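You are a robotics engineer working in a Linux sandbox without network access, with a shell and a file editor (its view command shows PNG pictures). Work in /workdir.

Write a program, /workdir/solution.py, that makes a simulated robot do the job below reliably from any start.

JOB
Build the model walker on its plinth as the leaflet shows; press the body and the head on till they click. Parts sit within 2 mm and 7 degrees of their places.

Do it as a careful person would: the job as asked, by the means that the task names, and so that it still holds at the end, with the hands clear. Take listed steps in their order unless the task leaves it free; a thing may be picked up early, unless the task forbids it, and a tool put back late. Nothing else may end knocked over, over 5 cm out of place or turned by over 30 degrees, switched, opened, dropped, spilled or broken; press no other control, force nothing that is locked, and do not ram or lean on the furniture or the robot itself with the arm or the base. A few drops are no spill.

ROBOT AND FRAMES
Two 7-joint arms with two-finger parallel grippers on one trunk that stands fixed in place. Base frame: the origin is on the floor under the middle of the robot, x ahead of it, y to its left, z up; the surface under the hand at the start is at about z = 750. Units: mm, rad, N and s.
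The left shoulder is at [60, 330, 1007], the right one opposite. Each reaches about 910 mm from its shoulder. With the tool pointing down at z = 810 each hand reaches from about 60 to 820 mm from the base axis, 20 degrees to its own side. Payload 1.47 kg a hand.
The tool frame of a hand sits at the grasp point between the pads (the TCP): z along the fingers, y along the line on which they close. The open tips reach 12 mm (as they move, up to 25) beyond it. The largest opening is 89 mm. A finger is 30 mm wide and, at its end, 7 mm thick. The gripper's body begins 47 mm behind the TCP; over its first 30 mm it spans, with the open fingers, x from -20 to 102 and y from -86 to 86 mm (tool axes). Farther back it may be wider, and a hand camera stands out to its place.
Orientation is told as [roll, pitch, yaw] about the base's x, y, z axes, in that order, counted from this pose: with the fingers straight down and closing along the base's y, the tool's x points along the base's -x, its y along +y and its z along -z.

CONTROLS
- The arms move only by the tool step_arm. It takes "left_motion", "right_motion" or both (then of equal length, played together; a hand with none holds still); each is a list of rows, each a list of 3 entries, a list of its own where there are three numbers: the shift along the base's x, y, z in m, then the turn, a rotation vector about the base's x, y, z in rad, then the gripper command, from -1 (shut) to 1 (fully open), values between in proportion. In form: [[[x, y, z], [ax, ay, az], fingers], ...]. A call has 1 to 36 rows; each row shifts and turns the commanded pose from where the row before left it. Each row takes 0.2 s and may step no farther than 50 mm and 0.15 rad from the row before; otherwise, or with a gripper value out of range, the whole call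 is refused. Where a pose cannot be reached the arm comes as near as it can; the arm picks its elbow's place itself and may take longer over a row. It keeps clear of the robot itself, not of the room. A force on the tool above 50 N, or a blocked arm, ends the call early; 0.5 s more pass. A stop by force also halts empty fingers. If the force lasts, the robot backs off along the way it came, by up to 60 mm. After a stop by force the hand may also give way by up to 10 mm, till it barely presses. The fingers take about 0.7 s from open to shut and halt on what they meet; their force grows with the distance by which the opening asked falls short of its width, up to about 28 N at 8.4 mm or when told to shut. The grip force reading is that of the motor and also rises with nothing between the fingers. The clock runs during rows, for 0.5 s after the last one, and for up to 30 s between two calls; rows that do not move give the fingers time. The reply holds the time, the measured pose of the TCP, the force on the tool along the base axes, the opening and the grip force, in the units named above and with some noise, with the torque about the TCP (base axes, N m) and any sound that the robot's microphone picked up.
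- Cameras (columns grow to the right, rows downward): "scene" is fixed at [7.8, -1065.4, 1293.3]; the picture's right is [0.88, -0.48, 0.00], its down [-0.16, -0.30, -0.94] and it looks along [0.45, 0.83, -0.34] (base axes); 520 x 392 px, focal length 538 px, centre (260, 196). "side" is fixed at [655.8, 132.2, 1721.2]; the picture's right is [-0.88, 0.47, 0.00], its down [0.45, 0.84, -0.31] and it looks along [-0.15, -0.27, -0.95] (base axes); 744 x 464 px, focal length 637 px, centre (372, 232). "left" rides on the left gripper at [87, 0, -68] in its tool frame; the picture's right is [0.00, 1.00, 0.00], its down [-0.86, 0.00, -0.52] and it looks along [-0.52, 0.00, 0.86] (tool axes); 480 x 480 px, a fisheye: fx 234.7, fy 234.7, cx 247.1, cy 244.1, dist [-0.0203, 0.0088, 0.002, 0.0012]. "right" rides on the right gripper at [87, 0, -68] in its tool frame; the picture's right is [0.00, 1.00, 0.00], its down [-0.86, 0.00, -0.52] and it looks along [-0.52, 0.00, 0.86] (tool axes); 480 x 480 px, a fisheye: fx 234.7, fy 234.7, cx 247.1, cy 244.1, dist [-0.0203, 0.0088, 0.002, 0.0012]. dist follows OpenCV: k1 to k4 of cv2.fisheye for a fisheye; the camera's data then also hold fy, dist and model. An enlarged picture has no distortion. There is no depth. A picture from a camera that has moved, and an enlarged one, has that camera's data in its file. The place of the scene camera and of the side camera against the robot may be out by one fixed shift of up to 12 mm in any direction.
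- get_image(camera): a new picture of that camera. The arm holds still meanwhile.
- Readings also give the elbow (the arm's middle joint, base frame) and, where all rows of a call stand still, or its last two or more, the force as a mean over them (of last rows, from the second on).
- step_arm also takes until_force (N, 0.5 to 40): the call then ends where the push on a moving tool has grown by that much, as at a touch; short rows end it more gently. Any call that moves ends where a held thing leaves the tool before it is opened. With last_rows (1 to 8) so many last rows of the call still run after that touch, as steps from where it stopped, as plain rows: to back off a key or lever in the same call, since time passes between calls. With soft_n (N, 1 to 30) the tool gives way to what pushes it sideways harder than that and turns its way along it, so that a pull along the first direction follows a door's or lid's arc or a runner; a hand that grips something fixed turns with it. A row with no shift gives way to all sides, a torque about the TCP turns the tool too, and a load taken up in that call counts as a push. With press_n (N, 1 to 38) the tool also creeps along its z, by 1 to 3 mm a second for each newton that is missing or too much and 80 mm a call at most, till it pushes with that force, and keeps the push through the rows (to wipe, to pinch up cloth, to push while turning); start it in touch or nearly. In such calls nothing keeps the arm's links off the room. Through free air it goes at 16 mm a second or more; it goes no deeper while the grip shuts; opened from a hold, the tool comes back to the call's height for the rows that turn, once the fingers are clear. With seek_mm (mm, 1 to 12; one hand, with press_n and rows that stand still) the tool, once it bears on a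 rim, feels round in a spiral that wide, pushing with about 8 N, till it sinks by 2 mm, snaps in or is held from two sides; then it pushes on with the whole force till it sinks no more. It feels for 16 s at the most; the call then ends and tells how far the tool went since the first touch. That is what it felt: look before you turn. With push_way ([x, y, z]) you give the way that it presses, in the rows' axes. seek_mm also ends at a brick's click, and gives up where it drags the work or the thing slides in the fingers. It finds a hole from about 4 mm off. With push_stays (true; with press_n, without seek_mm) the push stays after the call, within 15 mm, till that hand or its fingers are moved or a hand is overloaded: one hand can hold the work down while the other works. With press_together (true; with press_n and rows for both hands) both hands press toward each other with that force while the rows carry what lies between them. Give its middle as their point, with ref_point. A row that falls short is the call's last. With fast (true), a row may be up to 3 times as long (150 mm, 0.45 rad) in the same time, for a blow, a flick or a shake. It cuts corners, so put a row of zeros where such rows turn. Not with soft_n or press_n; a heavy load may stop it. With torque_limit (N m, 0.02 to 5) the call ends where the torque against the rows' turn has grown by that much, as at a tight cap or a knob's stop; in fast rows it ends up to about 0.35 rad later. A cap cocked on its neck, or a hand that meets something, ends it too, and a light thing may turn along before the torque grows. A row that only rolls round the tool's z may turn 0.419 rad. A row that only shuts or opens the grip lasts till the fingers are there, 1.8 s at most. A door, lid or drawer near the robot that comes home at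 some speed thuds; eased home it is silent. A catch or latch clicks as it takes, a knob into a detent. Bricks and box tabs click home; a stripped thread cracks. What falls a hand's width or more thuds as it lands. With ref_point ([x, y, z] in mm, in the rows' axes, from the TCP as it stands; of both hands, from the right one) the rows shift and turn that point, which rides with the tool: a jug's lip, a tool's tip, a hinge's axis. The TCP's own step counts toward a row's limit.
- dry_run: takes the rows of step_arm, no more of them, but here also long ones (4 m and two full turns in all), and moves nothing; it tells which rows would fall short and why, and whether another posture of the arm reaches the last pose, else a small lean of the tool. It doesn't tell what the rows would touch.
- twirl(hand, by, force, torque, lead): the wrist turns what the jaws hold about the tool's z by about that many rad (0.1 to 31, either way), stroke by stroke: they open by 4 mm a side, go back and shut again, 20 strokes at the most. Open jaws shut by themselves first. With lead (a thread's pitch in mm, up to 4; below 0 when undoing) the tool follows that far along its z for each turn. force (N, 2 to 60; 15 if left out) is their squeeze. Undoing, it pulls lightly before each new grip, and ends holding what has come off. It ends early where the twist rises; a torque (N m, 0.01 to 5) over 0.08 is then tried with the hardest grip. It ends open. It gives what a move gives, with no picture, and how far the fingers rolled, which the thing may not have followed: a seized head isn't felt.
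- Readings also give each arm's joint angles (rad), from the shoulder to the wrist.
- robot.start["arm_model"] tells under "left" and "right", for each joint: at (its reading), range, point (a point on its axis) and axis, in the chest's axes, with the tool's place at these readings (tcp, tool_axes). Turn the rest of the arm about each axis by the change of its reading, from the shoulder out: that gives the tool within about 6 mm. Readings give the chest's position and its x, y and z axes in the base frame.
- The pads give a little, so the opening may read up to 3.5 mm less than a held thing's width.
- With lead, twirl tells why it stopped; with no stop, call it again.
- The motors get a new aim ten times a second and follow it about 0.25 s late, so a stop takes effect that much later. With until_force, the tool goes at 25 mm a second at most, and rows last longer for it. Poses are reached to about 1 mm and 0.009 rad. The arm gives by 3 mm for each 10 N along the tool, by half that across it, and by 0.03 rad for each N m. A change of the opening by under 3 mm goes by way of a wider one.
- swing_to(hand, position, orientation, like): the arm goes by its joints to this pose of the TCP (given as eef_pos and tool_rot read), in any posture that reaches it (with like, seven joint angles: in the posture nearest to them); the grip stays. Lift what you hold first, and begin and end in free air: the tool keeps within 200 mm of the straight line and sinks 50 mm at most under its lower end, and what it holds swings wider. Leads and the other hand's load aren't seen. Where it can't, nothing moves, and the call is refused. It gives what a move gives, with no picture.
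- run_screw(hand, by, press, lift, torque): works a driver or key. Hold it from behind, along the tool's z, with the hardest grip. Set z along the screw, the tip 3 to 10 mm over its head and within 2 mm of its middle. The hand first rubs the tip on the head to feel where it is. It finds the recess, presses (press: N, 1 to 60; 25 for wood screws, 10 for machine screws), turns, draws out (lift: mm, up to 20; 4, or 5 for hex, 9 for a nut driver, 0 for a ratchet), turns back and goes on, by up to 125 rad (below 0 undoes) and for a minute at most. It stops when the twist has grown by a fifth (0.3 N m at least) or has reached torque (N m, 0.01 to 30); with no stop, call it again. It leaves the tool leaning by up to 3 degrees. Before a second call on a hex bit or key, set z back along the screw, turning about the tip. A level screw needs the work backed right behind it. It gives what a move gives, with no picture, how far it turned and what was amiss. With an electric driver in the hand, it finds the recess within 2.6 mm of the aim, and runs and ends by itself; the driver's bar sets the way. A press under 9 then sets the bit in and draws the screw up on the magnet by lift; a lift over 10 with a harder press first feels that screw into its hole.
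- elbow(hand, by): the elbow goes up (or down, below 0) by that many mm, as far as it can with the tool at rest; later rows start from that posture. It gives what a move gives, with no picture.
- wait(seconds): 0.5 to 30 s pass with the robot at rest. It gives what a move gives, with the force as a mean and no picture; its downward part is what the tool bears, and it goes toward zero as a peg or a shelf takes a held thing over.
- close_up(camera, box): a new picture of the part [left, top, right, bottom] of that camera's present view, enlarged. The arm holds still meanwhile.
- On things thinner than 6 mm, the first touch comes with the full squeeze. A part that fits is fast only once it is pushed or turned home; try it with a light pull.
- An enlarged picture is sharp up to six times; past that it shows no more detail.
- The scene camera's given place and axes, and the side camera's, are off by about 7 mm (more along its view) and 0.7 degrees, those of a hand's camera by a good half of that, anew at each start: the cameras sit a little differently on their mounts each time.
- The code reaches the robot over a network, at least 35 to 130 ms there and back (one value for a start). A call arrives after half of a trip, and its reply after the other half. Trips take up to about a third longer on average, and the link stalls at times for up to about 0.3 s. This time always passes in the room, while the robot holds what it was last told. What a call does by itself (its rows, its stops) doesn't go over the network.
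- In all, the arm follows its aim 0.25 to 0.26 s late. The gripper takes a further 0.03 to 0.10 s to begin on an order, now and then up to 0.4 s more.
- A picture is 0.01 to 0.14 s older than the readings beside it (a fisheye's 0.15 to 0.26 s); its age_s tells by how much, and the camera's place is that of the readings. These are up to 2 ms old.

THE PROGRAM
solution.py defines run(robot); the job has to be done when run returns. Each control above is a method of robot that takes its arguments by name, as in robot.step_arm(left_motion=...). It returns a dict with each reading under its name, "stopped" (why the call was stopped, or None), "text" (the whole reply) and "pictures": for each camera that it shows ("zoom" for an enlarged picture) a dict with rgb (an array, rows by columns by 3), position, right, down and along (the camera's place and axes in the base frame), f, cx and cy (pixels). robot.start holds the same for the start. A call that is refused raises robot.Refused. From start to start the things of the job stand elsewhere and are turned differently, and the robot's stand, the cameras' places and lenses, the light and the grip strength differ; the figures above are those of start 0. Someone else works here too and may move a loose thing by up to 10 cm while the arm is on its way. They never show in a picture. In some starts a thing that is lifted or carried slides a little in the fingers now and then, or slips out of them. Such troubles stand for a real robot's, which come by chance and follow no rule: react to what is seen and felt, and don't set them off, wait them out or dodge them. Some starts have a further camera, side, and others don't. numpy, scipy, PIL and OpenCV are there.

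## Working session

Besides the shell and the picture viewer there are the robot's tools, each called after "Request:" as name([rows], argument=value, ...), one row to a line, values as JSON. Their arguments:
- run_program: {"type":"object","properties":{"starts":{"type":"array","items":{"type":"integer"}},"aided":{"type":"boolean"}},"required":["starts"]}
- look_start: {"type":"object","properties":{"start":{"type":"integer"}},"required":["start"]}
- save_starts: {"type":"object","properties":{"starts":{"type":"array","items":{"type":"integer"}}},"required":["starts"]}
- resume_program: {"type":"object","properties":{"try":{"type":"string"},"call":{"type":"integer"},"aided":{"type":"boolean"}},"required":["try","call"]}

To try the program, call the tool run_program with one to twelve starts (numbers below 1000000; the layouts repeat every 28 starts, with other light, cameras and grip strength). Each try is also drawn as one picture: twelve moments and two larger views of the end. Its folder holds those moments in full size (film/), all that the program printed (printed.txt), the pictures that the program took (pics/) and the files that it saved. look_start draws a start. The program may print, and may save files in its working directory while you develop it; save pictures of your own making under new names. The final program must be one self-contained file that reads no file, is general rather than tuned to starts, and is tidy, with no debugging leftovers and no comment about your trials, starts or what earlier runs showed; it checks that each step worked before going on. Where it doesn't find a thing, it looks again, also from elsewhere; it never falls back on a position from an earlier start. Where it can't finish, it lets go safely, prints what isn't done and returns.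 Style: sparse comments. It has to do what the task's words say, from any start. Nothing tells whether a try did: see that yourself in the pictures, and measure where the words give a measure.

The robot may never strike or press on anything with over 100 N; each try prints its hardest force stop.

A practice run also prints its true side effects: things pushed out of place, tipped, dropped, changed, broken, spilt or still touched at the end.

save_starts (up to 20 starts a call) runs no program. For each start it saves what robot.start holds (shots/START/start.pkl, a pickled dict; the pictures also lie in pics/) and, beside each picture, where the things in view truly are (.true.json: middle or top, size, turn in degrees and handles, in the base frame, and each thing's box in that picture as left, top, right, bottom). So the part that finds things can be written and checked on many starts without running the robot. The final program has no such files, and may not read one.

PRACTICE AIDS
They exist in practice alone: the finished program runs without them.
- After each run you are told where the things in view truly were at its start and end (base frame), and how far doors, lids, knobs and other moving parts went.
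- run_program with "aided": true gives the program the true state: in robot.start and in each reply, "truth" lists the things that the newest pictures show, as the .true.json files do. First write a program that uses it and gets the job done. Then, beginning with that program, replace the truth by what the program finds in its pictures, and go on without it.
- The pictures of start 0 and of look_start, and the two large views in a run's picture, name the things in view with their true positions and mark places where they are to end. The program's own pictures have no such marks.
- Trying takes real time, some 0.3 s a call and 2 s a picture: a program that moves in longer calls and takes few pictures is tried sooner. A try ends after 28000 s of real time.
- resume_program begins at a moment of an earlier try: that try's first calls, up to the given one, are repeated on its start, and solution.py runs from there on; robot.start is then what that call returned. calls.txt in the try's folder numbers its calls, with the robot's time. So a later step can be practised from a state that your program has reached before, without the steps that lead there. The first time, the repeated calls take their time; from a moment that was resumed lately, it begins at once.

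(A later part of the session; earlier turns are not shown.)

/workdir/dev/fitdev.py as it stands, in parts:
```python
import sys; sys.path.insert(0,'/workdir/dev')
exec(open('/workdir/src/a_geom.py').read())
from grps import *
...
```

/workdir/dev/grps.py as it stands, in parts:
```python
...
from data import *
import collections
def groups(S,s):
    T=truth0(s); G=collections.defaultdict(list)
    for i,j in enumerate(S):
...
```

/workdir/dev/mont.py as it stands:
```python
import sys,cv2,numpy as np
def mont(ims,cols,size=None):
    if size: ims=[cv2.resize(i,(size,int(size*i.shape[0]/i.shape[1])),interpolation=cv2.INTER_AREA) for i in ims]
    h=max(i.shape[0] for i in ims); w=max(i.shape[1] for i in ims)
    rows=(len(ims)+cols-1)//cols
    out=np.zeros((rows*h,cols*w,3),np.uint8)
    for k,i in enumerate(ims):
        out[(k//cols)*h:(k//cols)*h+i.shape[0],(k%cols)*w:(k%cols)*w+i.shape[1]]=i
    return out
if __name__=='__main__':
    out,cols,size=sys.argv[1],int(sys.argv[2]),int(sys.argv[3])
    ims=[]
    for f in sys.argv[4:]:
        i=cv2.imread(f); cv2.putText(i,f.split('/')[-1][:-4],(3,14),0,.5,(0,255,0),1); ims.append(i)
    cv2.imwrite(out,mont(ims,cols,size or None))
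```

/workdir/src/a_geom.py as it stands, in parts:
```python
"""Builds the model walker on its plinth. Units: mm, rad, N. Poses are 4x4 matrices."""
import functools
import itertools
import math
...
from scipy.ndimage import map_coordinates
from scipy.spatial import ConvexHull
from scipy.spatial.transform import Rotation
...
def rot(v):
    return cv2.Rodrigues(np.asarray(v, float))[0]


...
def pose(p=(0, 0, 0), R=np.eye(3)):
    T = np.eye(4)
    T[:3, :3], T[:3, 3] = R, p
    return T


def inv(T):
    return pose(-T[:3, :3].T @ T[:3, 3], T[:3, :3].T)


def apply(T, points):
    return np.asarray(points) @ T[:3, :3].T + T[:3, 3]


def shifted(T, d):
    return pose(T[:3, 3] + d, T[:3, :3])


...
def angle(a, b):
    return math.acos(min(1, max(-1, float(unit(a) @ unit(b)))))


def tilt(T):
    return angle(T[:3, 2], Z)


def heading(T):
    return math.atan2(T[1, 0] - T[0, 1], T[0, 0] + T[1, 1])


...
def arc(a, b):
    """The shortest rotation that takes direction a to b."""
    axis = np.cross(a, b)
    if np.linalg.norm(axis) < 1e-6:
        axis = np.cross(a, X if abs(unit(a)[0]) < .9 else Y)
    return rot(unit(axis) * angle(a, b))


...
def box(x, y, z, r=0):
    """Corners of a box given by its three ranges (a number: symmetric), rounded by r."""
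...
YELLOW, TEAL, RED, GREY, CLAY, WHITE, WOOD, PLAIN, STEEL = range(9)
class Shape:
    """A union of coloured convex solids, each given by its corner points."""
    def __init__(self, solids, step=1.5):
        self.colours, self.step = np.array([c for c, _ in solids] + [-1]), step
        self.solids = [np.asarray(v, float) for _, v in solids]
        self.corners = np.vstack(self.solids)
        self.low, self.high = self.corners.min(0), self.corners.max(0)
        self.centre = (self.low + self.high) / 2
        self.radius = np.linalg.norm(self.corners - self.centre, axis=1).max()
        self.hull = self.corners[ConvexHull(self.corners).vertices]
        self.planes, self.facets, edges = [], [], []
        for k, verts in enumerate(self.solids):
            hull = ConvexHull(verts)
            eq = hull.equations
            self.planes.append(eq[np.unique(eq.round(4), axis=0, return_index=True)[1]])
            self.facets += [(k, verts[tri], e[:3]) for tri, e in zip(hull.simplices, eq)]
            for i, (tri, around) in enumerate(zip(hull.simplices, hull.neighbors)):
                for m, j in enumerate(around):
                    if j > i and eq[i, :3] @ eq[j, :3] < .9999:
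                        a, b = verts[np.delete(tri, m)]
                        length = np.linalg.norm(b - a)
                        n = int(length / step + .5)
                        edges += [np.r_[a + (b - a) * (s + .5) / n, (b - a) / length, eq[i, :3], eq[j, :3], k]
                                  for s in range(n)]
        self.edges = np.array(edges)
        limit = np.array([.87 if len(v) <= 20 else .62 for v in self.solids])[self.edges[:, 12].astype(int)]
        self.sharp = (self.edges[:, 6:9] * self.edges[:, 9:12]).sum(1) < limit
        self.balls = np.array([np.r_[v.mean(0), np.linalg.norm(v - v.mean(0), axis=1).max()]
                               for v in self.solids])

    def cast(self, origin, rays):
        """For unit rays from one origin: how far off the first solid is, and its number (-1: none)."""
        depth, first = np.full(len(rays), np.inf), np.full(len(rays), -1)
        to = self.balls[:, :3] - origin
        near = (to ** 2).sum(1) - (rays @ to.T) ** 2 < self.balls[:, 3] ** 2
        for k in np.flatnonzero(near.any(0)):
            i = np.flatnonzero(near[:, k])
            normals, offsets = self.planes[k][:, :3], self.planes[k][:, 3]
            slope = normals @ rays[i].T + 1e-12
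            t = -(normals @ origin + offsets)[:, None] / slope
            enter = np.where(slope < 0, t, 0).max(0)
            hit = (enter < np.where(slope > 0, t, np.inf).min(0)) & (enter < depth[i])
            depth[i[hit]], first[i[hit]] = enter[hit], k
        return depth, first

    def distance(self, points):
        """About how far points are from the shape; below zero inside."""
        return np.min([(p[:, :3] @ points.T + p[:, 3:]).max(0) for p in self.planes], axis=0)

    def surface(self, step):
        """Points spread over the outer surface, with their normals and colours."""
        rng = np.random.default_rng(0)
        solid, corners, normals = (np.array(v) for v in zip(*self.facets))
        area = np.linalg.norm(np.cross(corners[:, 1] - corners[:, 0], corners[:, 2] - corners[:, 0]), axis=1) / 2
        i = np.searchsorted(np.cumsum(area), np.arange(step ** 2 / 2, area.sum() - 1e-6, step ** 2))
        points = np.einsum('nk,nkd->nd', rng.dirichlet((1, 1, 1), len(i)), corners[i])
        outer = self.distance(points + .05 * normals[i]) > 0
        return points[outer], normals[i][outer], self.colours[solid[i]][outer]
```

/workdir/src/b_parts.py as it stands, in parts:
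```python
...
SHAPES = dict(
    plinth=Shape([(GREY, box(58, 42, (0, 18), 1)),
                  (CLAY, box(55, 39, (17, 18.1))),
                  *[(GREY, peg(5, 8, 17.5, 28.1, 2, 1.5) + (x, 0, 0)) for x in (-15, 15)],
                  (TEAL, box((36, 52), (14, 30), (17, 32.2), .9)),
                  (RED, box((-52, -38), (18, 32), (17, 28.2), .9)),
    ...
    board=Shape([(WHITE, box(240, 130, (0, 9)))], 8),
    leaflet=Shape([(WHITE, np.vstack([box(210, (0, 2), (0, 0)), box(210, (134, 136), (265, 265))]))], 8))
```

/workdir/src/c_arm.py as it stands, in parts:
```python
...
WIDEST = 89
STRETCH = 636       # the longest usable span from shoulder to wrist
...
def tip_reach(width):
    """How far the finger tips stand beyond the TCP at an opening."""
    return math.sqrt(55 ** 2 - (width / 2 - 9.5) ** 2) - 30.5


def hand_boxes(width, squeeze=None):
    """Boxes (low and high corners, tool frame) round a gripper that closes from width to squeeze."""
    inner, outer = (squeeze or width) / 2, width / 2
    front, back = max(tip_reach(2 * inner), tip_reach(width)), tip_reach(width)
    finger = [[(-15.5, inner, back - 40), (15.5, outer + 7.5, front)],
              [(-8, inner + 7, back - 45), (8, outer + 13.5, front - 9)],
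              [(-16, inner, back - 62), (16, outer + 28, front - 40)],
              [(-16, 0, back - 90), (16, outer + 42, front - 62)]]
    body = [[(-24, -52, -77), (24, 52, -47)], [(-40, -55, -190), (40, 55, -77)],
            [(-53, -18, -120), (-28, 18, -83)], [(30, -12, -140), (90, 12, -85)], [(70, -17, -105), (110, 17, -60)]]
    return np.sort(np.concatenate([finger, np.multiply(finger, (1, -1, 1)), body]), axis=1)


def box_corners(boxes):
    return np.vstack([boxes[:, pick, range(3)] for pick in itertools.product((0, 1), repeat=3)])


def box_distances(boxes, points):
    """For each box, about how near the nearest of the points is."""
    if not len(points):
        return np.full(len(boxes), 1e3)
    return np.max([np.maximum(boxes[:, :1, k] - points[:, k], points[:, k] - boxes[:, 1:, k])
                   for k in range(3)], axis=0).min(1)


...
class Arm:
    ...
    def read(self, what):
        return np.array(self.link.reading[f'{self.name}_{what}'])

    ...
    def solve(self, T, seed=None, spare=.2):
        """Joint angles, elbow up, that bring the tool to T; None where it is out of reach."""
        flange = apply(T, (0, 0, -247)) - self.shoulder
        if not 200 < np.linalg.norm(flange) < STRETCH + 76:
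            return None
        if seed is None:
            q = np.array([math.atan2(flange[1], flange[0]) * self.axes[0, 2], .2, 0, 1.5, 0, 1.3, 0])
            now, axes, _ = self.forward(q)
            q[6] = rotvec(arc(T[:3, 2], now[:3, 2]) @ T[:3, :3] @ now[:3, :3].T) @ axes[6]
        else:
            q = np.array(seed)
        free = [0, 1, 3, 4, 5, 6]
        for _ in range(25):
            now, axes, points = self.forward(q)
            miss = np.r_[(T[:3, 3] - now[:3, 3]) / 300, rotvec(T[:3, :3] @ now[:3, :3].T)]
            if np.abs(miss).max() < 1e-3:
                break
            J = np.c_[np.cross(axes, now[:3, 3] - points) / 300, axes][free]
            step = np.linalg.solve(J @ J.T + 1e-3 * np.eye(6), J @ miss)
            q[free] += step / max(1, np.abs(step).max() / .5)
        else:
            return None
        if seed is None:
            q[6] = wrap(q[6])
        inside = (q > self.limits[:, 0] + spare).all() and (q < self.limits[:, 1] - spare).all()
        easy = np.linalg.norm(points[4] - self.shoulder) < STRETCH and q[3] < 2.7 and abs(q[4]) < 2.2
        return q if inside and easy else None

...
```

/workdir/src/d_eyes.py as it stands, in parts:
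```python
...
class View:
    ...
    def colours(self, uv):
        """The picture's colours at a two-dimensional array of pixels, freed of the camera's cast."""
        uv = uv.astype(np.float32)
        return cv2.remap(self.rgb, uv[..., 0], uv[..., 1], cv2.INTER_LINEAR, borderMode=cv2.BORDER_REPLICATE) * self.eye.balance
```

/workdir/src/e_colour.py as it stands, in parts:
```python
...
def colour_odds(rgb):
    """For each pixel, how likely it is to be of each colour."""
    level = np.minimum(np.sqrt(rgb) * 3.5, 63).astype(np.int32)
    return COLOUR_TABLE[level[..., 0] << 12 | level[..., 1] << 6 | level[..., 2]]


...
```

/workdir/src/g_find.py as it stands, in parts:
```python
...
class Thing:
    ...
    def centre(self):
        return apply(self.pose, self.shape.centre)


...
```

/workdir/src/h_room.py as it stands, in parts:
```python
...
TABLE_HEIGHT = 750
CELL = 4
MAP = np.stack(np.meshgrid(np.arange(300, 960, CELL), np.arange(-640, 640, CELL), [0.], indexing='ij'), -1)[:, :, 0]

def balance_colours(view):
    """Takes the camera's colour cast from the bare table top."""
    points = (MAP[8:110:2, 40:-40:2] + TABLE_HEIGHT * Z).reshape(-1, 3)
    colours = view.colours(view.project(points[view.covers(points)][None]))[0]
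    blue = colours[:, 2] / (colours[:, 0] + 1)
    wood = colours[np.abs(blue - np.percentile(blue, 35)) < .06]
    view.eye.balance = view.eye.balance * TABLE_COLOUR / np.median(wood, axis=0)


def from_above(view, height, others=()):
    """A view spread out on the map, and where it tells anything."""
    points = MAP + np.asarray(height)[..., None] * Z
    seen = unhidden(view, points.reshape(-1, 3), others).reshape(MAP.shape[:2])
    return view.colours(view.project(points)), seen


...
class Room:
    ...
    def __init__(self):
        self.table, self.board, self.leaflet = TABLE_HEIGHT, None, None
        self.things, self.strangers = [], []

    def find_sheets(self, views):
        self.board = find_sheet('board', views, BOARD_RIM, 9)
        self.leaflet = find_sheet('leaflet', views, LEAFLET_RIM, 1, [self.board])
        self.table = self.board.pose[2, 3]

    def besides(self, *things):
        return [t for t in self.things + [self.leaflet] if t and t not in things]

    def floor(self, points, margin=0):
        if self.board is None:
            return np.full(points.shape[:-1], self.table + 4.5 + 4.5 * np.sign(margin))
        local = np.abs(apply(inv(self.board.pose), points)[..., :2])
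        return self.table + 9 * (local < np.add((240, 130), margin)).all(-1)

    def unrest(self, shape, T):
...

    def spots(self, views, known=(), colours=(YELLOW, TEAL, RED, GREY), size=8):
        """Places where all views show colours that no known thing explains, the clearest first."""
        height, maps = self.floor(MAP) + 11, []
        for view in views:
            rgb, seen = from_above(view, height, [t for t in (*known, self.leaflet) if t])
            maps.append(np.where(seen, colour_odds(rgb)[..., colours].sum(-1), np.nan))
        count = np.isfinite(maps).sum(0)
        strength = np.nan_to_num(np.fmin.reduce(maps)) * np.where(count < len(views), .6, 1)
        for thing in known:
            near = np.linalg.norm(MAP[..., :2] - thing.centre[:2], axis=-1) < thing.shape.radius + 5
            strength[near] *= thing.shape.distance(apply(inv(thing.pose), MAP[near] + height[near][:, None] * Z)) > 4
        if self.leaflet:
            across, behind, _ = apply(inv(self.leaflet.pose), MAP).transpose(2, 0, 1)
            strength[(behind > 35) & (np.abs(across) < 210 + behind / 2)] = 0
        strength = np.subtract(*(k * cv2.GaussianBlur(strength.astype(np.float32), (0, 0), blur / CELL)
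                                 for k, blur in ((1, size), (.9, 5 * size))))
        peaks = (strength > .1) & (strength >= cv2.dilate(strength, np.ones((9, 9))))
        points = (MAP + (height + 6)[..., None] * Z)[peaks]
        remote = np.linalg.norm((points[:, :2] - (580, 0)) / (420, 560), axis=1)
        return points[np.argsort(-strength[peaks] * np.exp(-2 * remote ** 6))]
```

```bash
cd /workdir
python - <<'EOF'
s=open('src/a_geom.py').read()
s=s.replace('''    def cast(self, origin, rays):''','''    @functools.cached_property
    def cloud(self):
        return np.vstack([self.edges[::2, :3], self.surface(2.5 * self.step)[0]])

    @functools.cached_property
    def mass_centre(self):
        return np.average(self.balls[:, :3], 0, [ConvexHull(v).volume for v in self.solids])

    def cast(self, origin, rays):''')
s=s.replace('''        """Points spread over the outer surface, with their normals and colours."""
        rng = np.random.default_rng(0)
        solid, corners, normals = (np.array(v) for v in zip(*self.facets))''','''        """Points spread over the outer surface."""
        rng = np.random.default_rng(0)
        corners, normals = (np.array(v) for v in zip(*self.facets))''')
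s=s.replace('''        outer = self.distance(points + .05 * normals[i]) > 0
        return points[outer], normals[i][outer], self.colours[solid[i]][outer]''','''        return points[self.distance(points + .05 * normals[i]) > 0]''')
s=s.replace("self.surface(2.5 * self.step)[0]","self.surface(2.5 * self.step)")
s=s.replace("[(k, verts[tri], e[:3]) for tri","[(verts[tri], e[:3]) for tri")
s=s.replace("import functools\n","import collections\nimport functools\n")
open('src/a_geom.py','w').write(s)
s=open('src/b_parts.py').read()
s=s.replace("""(265, 265))]))], 8))""","""(265, 265))]))], 8),
    stand=Shape([(WHITE, np.vstack([box(212, (-5, 193), (0, 0)), box(212, (129, 140), (267, 267))]))], 5))

# The leaflet's steps: a part's place on the plinth, its way in and how long that is, where it
# waits before it lines up, and the numbers of the parts that carry it (the plinth is 0).
Step = collections.namedtuple('Step', 'kind place way travel aside parents clicks')
STEPS = [Step('plinth', (0, 0, 0), -Z, 0, 0, (), False),
         Step('leg', (-15, 0, 18), -Z, 10, 0, (0,), False),
         Step('leg', (15, 0, 18), -Z, 10, 2 * X, (0,), False),
         Step('hip', (0, 0, 76.3), -Z, 9, 0, (1, 2), False),
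         Step('body', (0, 1, 97.35), -Z, 10, 0, (3,), True),
         Step('engine', (0, 29.2, 103.35), -Z, 28, 3 * Y, (4,), False),
         Step('claw', (-34, 0, 88.25), X, 11, -2 * X, (4,), False),
         Step('drill', (34, 0, 88.25), -X, 11, 2 * X, (4,), False),
         Step('head', (0, .5, 141.55), -Z, 8, 0, (4,), True)]""")
open('src/b_parts.py','w').write(s)
s=open('src/c_arm.py').read()
s=s.replace('''    body = [[(-24, -52, -77), (24, 52, -47)], [(-40, -55, -190), (40, 55, -77)],
            [(-53, -18, -120), (-28, 18, -83)], [(30, -12, -140), (90, 12, -85)], [(70, -17, -105), (110, 17, -60)]]''',
'''    body = [[(-24, -52, -77), (24, 52, -47)], [(-42, -57, -190), (42, 57, -75)],
            [(-56, -21, -123), (-28, 21, -80)], [(30, -15, -143), (93, 15, -82)],
            [(67, -20, -108), (113, 20, -57)], [(-65, -65, -310), (65, 65, -190)]]''')
s=s.replace("def hand_boxes(","@functools.lru_cache(256)\ndef hand_boxes(")
s=s.replace('''def box_corners(boxes):
    return np.vstack([boxes[:, pick, range(3)] for pick in itertools.product((0, 1), repeat=3)])
''','''def box_corners(boxes):
    return boxes[:, box((0, 1), (0, 1), (0, 1)).astype(int), range(3)].reshape(-1, 3)
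''')
s=s.replace('''    if not len(points):
        return np.full(len(boxes), 1e3)
''','')
s=s.replace('''        if not 200 < np.linalg.norm(flange) < STRETCH + 76:''','''        if not 200 < np.linalg.norm(flange) < STRETCH + 76 or (flange + self.shoulder)[1] * self.side < -220:''')
open('src/c_arm.py','w').write(s)
s=open('src/h_room.py').read()
s=s.replace("self.table, self.board, self.leaflet = TABLE_HEIGHT, None, None\n        self.things, self.strangers = [], []",
"self.table, self.board, self.leaflet, self.fixtures, self.bare = TABLE_HEIGHT, None, None, [], None\n        self.things = []")
s=s.replace('''        self.table = self.board.pose[2, 3]
''','''        self.table, self.fixtures = self.board.pose[2, 3], [self.board, Thing('stand', self.leaflet.pose)]
        bare = np.zeros(MAP.shape[:2], bool)
        for view in views:
            rgb, seen = from_above(view, self.table)
            bare |= seen & (colour_odds(rgb)[..., (WHITE, WOOD)].sum(-1) > .5)
        bare = cv2.morphologyEx(np.pad(bare, 20).astype(np.uint8), cv2.MORPH_CLOSE, np.ones((35, 35)))
        self.bare = cv2.distanceTransform(bare, cv2.DIST_L2, 3)[20:-20, 20:-20] * CELL
''')
s=s.replace('''        if self.board is None:
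            return np.full(points.shape[:-1], self.table + 4.5 + 4.5 * np.sign(margin))
''','')
s=s.replace('''    def spots(self''','''    def clearance(self, tool, boxes, *skip):
        """How near some boxes that ride with a tool come to anything; 30 stands for more."""
        corners, back = apply(tool, box_corners(boxes)), inv(tool)
        least = min(30, (corners[:, 2] - self.floor(corners, 2)).min())
        for thing in self.things + self.fixtures:
            if least > 0 and thing not in skip:
                T = back @ thing.pose
                near = box_distances(boxes, apply(T, thing.shape.centre[None])) < thing.shape.radius + least
                if thing in self.fixtures:
                    apart = thing.shape.distance(apply(inv(thing.pose), corners)).min()
                    least = min(least, apart, box_distances(boxes, apply(T, thing.shape.edges[:, :3])).min()) if apart < 70 else least
                elif near.any():
                    least = min(least, box_distances(boxes[near], apply(T, thing.shape.cloud)).min())
        return least

    def elbow_room(self, points, *skip):
        """How far places on the map are from things and from the table's rim."""
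        room = map_coordinates(self.bare, ((points - MAP[0, 0]) / CELL)[:, :2].T, order=1)
        room = np.minimum(room, self.fixtures[1].shape.distance(apply(inv(self.leaflet.pose), points)))
        for thing in self.things:
            if thing not in skip:
                outline = apply(thing.pose, thing.shape.cloud[::8])[:, :2]
                room = np.minimum(room, cKDTree(outline).query(points[:, :2])[0])
        return room

    def on_board(self, points):
        """How far inside the board's rim points are; below zero outside."""
        return ((240, 130) - np.abs(apply(inv(self.board.pose), points)[..., :2])).min(-1)

    def spots(self''')
s=s.replace('''        local = np.abs(apply(inv(self.board.pose), points)[..., :2])
        return self.table + 9 * (local < np.add((240, 130), margin)).all(-1)
''','''        return self.table + 9 * (self.on_board(points) > -margin)
''')
s=s.replace('''        if self.leaflet:
            across, behind, _ = apply(inv(self.leaflet.pose), MAP).transpose(2, 0, 1)
            strength[(behind > 35) & (np.abs(across) < 210 + behind / 2)] = 0
''','''        across, behind, _ = apply(inv(self.leaflet.pose), MAP).transpose(2, 0, 1)
        strength[(behind > 35) & (np.abs(across) < 210 + behind / 2)] = 0
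''')
s=s.replace("[t for t in (*known, self.leaflet) if t]","[*known, self.leaflet]").replace("if t and t not in things","if t not in things")
s=s.replace("np.arange(300, 960, CELL)","np.arange(260, 960, CELL)").replace("MAP[8:110:2, 40:-40:2]","MAP[18:120:2, 40:-40:2]")
open('src/h_room.py','w').write(s)
s=open('src/a_geom.py').read()
s=s.replace("from scipy.spatial import ConvexHull","from scipy.spatial import ConvexHull, cKDTree")
open('src/a_geom.py','w').write(s)
EOF
cat > src/i_plan.py <<'EOF'


# ---------------------------------------------------------------- planning holds

PLAY = 12       # how much wider than a part the fingers open
HOVER = 70      # how far back the hand waits and looks
LIFT = (Z * 30, Z * 70)

Hold = collections.namedtuple('Hold', 'tool width flaw')
Plan = collections.namedtuple('Plan', 'cost hand hold goal final')


@functools.lru_cache(None)
def holds(kind):
    """Ways to hold a part between two facing sides, in families of one direction, each with its best first."""
    shape, families = SHAPES[kind], []
    points = shape.surface(1.3) - shape.mass_centre
    for axis, turn in itertools.product(range(3), np.arange(24) * math.pi / 12):
        R = rot(np.eye(3)[axis] * turn) @ np.roll(np.eye(3), axis - 1, 0)
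        local, family = points @ R, []
        for across in range(-24, 25, 4):
            strip = local[np.abs(local[:, 0] - across) < 18]
            for depth in (8, 11, 14, 18, 23, 29) if len(strip) else ():
                tip = strip[:, 2].min() + depth
                under = strip[strip[:, 2] < tip + 2]
                low, high = under[:, 1].min(), under[:, 1].max()
                pad = under[(np.abs(under[:, 0] - across) < 15) & (under[:, 2] < tip)]
                a, b = pad[pad[:, 1] < low + .9, ::2], pad[pad[:, 1] > high - .9, ::2]
                area, width = min(len(a), len(b)) * 1.3 ** 2, round(high - low, 1)
                if area < 20 or not 12 < width < WIDEST - PLAY or local[:, 2].min() < tip - 48:
                    continue
                first, last = np.maximum(a.min(0), b.min(0)), np.minimum(a.max(0), b.max(0))
                middle = (first + last) / 2
                if (last - first).min() > 3 and tip - first[1] > 4.5:
                    flaw = (25 / area + 3 / np.linalg.norm(last - first) + 2 / (tip - first[1])
                            + np.linalg.norm(middle) / 100 + abs(middle[0] - across) / 40)
                    family.append((flaw, shape.mass_centre + R @ (across, (low + high) / 2, tip - tip_reach(width)), width))
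        family.sort(key=lambda f: f[0])
        families += [[Hold(pose(p, R * flip), width, flaw) for flaw, p, width in family]
                     for flip in ((1, 1, 1), (-1, -1, 1)) if family]
    return families


@functools.lru_cache(None)
def rests(kind):
    """Poses in which a part lies firmly on a level floor at the origin, upright first."""
    shape, found = SHAPES[kind], [np.eye(4)]
    for plane in ConvexHull(shape.hull).equations:
        R = arc(plane[:3], -Z)
        T = pose(-plane[3] * Z - (R @ shape.mass_centre) * (1, 1, 0), R)
        points = apply(T, shape.hull)
        feet = points[points[:, 2] < .3, :2]
        if all(angle(T[2, :3], other[2, :3]) > .25 for other in found) and np.ptp(feet, axis=0).min() > 5:
            if ConvexHull(feet, qhull_options='QJ').equations[:, 2].max() < -3:
                found.append(T)
    return found


def backed(tool, by):
    return shifted(tool, -by * tool[:3, 2])


def slant(tool):
    return angle(tool[:3, 2], -Z)


class Site:
    """A pose at which a part is taken or left, and the way by which it comes or goes in the hand."""

    def __init__(self, room, thing, T, path=LIFT, steepest=1.15, weight=.8):
        self.room, self.thing, self.pose, self.path = room, thing, T, path
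        self.steepest, self.weight, self.known = steepest, weight, {}

    def strain(self, hold):
        lean = slant(self.pose @ hold.tool)
        return self.weight * lean ** 2 if lean < self.steepest else np.inf

    def stances(self, hold):
        tool = self.pose @ hold.tool
        return [tool] + [shifted(tool, d) for d in self.path] + [backed(tool, d) for d in (15, 40, HOVER)]

    def reaches(self, hand, hold):
        tool, *others = self.stances(hold)
        joints = hand.solve(tool)
        return joints is not None and all(hand.solve(others[k], joints) is not None for k in (len(self.path) - 1, -1))

    def tightness(self, hold):
        if id(hold) not in self.known:
            boxes, least = hand_boxes(hold.width + PLAY, hold.width), 30
            for tool in self.stances(hold):
                if least > 1.8:
                    least = min(least, self.room.clearance(tool, boxes, self.thing))
            self.known[id(hold)] = max(0, 6 - least) * .1 if least > 1.8 else np.inf
        return self.known[id(hold)]


def best_hold(hands, sites, families, limit=np.inf):
    """The cheapest hand and hold that serve all sites, as (cost, hand, hold); None if there is none within a limit."""
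    best = None
    for strain, k in sorted((sum(site.strain(family[0]) for site in sites), k) for k, family in enumerate(families)):
        family = families[k]
        if strain + family[0].flaw >= limit:
            continue
        able = [hand for hand in hands if all(site.reaches(hand, family[0]) for site in sites)]
        for hold in family if able else ():
            cost = strain + hold.flaw
            for site in sites:
                cost += site.tightness(hold) if cost < limit else 0
            if cost < limit:
                able.sort(key=lambda hand: np.linalg.norm(sites[0].pose[:3, 3] - hand.shoulder))
                for hand in able:
                    if all(site.reaches(hand, hold) for site in sites):
                        limit, best = cost, (cost, hand, hold)
                        break
    return best


def free_places(room, hands, thing, wish, space, count=3):
    """Level places that both hands reach, with space round them, near a wished one."""
    points = MAP[::3, ::3].reshape(-1, 3)
    span = np.max([np.linalg.norm((points - hand.shoulder)[:, :2], axis=1) for hand in hands], axis=0)
    points, span = points[span < 680], span[span < 680]
    points[:, 2] = room.floor(points)
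    radius = np.linalg.norm(thing.shape.hull[:, :2], axis=1).max() if thing.kind == 'plinth' else thing.shape.radius
    gaps, rim = room.elbow_room(points, thing) - radius, room.on_board(points)
    cost = np.linalg.norm((points - wish)[:, :2], axis=1) / 300 + np.maximum(0, span - 620) / 40 + np.maximum(0, 1 - gaps / space) * 2
    cost[(gaps < 8) | (np.abs(rim) < radius + 4) & (rim < 45)] = np.inf
    places = []
    while len(places) < count and np.isfinite(cost.min()):
        places.append(points[cost.argmin()])
        cost[np.linalg.norm(points - places[-1], axis=1) < 70] = np.inf
    return places


def set_downs(room, thing, places, tilts=(0, math.pi)):
    """Sites at which a part could be set down, upright ones first."""
    for rest in sorted(rests(thing.kind), key=tilt):
        if tilts[0] <= tilt(rest) <= tilts[1]:
            for place in places:
                for turn in sorted(np.arange(-11, 13) * math.pi / 12, key=abs):
                    yaw = heading(thing.pose @ inv(rest)) + turn
                    yield Site(room, thing, pose(place, rot(Z * yaw)) @ rest)


def plan_move(room, hands, thing, target):
    """The next move that brings a part towards its target: straight there, or else to where it can be held better."""
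    start, families = Site(room, thing, thing.pose), holds(thing.kind)
    direct = best_hold(hands, (start, target), families)
    best = direct and Plan(*direct, target.pose, True)
    if direct and direct[0] < 1.8:
        return best
    takes = sorted(filter(None, (best_hold([hand], (start,), [family]) and (hand, family)
                                 for hand in hands for family in families)), key=lambda t: start.strain(t[1][0]))
    if not takes:
        return best
    places = free_places(room, hands, thing, (thing.centre + target.pose[:3, 3]) / 2, 90)
    for site in set_downs(room, thing, places):
        upright = tilt(site.pose) < .01
        extra = 1.2 if upright else 4 + tilt(site.pose)
        for hand in hands:
            limit = best.cost - extra - .2 if best else np.inf
            found = best_hold([hand], (start, site), [family for h, family in takes if h is hand], limit)
            if found and (not upright or best_hold(hands, (site, target), families, 1.8)):
                best = Plan(found[0] + extra, *found[1:], site.pose, False)
    return best
EOF
cat > dev/t_plan.py <<'EOF'
exec(open('/workdir/dev/ds.py').read())
t0=time.time()
for k in SHAPES:
    if k not in('board','leaflet','stand'):
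        H=holds(k); print(k,len(H),sum(map(len,H)),'%.1fs'%(time.time()-t0),[round(np.degrees(tilt(T))) for T in rests(k)],SHAPES[k].mass_centre.round(1))
        for f in H[::2]:
            if f[0].tool[2,2]<-.99: print('    ',f[0].tool[:3,1].round(),[(apply(h.tool,(0,0,tip_reach(h.width))).round().tolist(),h.width.item(),round(h.flaw,2).item()) for h in f[:3]],len(f))
EOF
python dev/t_plan.py
```

```text
plinth 76 3138 0.9s [0, 90, 169, 90, 90, 90] [ 0.4  0.6 10.1]
     [1. 0. 0.] [([0.0, -7.0, 20.0], 40.0, 0.98), ([0.0, -11.0, 20.0], 40.0, 1.17), ([0.0, -15.0, 20.0], 40.0, 1.44)] 3
     [0. 1. 0.] [([0.0, -0.0, 20.0], 16.0, 0.82), ([4.0, -0.0, 20.0], 16.0, 0.85), ([-4.0, -0.0, 20.0], 16.0, 0.86)] 10
leg 140 5604 1.4s [0, 93, 93, 100, 109] [-0.  -1.8 22.2]
     [1. 0. 0.] [([-0.0, -2.0, 49.0], 14.0, 0.92), ([-0.0, 2.0, 49.0], 14.0, 0.92), ([-0.0, -6.0, 49.0], 14.0, 1.02)] 28
     [0. 1. 0.] [([-0.0, -0.0, 38.0], 16.2, 0.62), ([-0.0, -0.0, 44.0], 16.2, 0.71), ([-4.0, -0.0, 38.0], 16.2, 0.72)] 36
hip 144 6420 1.9s [0, 90, 90, 90, 147, 132, 147, 180, 90] [-0.  -0.6 10.5]
     [1. 0. 0.] [([-0.0, -1.0, 2.0], 49.0, 0.3), ([-0.0, 3.0, 2.0], 49.0, 0.37), ([-0.0, -5.0, 2.0], 49.0, 0.39)] 41
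     [0. 1. 0.] [([0.0, -2.0, 2.0], 30.0, 0.38), ([4.0, -2.0, 2.0], 30.0, 0.48), ([-4.0, -2.0, 2.0], 30.0, 0.48)] 18
body 144 6028 2.6s [0, 90, 155, 90, 90, 90, 90, 68, 50, 146, 155, 90, 128] [-0.  -1.5 22.2]
     [1. 0. 0.] [([-0.0, -1.0, 23.0], 50.1, 0.34), ([-0.0, 3.0, 23.0], 50.1, 0.35), ([-0.0, -5.0, 23.0], 50.1, 0.4)] 45
     [0. 1. 0.] [([-0.0, -0.0, 23.0], 47.9, 0.57), ([4.0, -0.0, 23.0], 47.9, 0.67), ([-4.0, -0.0, 23.0], 47.9, 0.67)] 18
engine 144 8700 3.1s [0, 90, 90, 90, 90] [ 0.   0.1 18.2]
     [1. 0. 0.] [([0.0, 0.0, 18.0], 34.0, 0.39), ([0.0, -4.0, 18.0], 34.0, 0.48), ([0.0, 4.0, 18.0], 34.0, 0.49)] 38
     [0. 1. 0.] [([0.0, 0.0, 18.0], 21.5, 0.35), ([-4.0, 0.0, 18.0], 21.5, 0.38), ([4.0, 0.0, 18.0], 21.5, 0.38)] 39
claw 144 6720 3.7s [0, 73, 89, 90, 125, 88, 180] [ 0.5 -4.4 23.3]
     [1. 0. 0.] [([5.0, -0.0, 22.0], 29.4, 1.17), ([5.0, -0.0, 28.0], 29.4, 1.21), ([5.0, 4.0, 22.0], 29.4, 1.25)] 28
     [0. 1. 0.] [([0.0, -0.0, 22.0], 24.0, 0.42), ([0.0, -0.0, 28.0], 24.0, 0.44), ([-4.0, -0.0, 22.0], 24.0, 0.5)] 60
drill 138 5520 4.1s [0, 124, 89, 73, 90, 88, 180] [-0.5 -3.7 23.7]
     [1. 0. 0.] [([-5.0, 0.0, 22.0], 29.4, 1.16), ([-5.0, 0.0, 28.0], 29.4, 1.2), ([-5.0, -4.0, 22.0], 29.4, 1.25)] 28
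     [0. 1. 0.] [([-0.0, 0.0, 22.0], 24.0, 0.42), ([-0.0, 0.0, 28.0], 24.0, 0.44), ([4.0, 0.0, 22.0], 24.0, 0.49)] 65
head 144 8026 4.7s [0, 89, 89, 89, 180] [-0.  -0.4 10. ]
     [1. 0. 0.] [([0.0, -0.0, -8.0], 24.2, 0.27), ([0.0, -0.0, -2.0], 24.2, 0.29), ([0.0, -0.0, 3.0], 24.2, 0.35)] 55
     [0. 1. 0.] [([0.0, -1.0, -8.0], 24.3, 0.41), ([0.0, -1.0, -2.0], 24.3, 0.44), ([4.0, -1.0, -8.0], 24.3, 0.51)] 44
```

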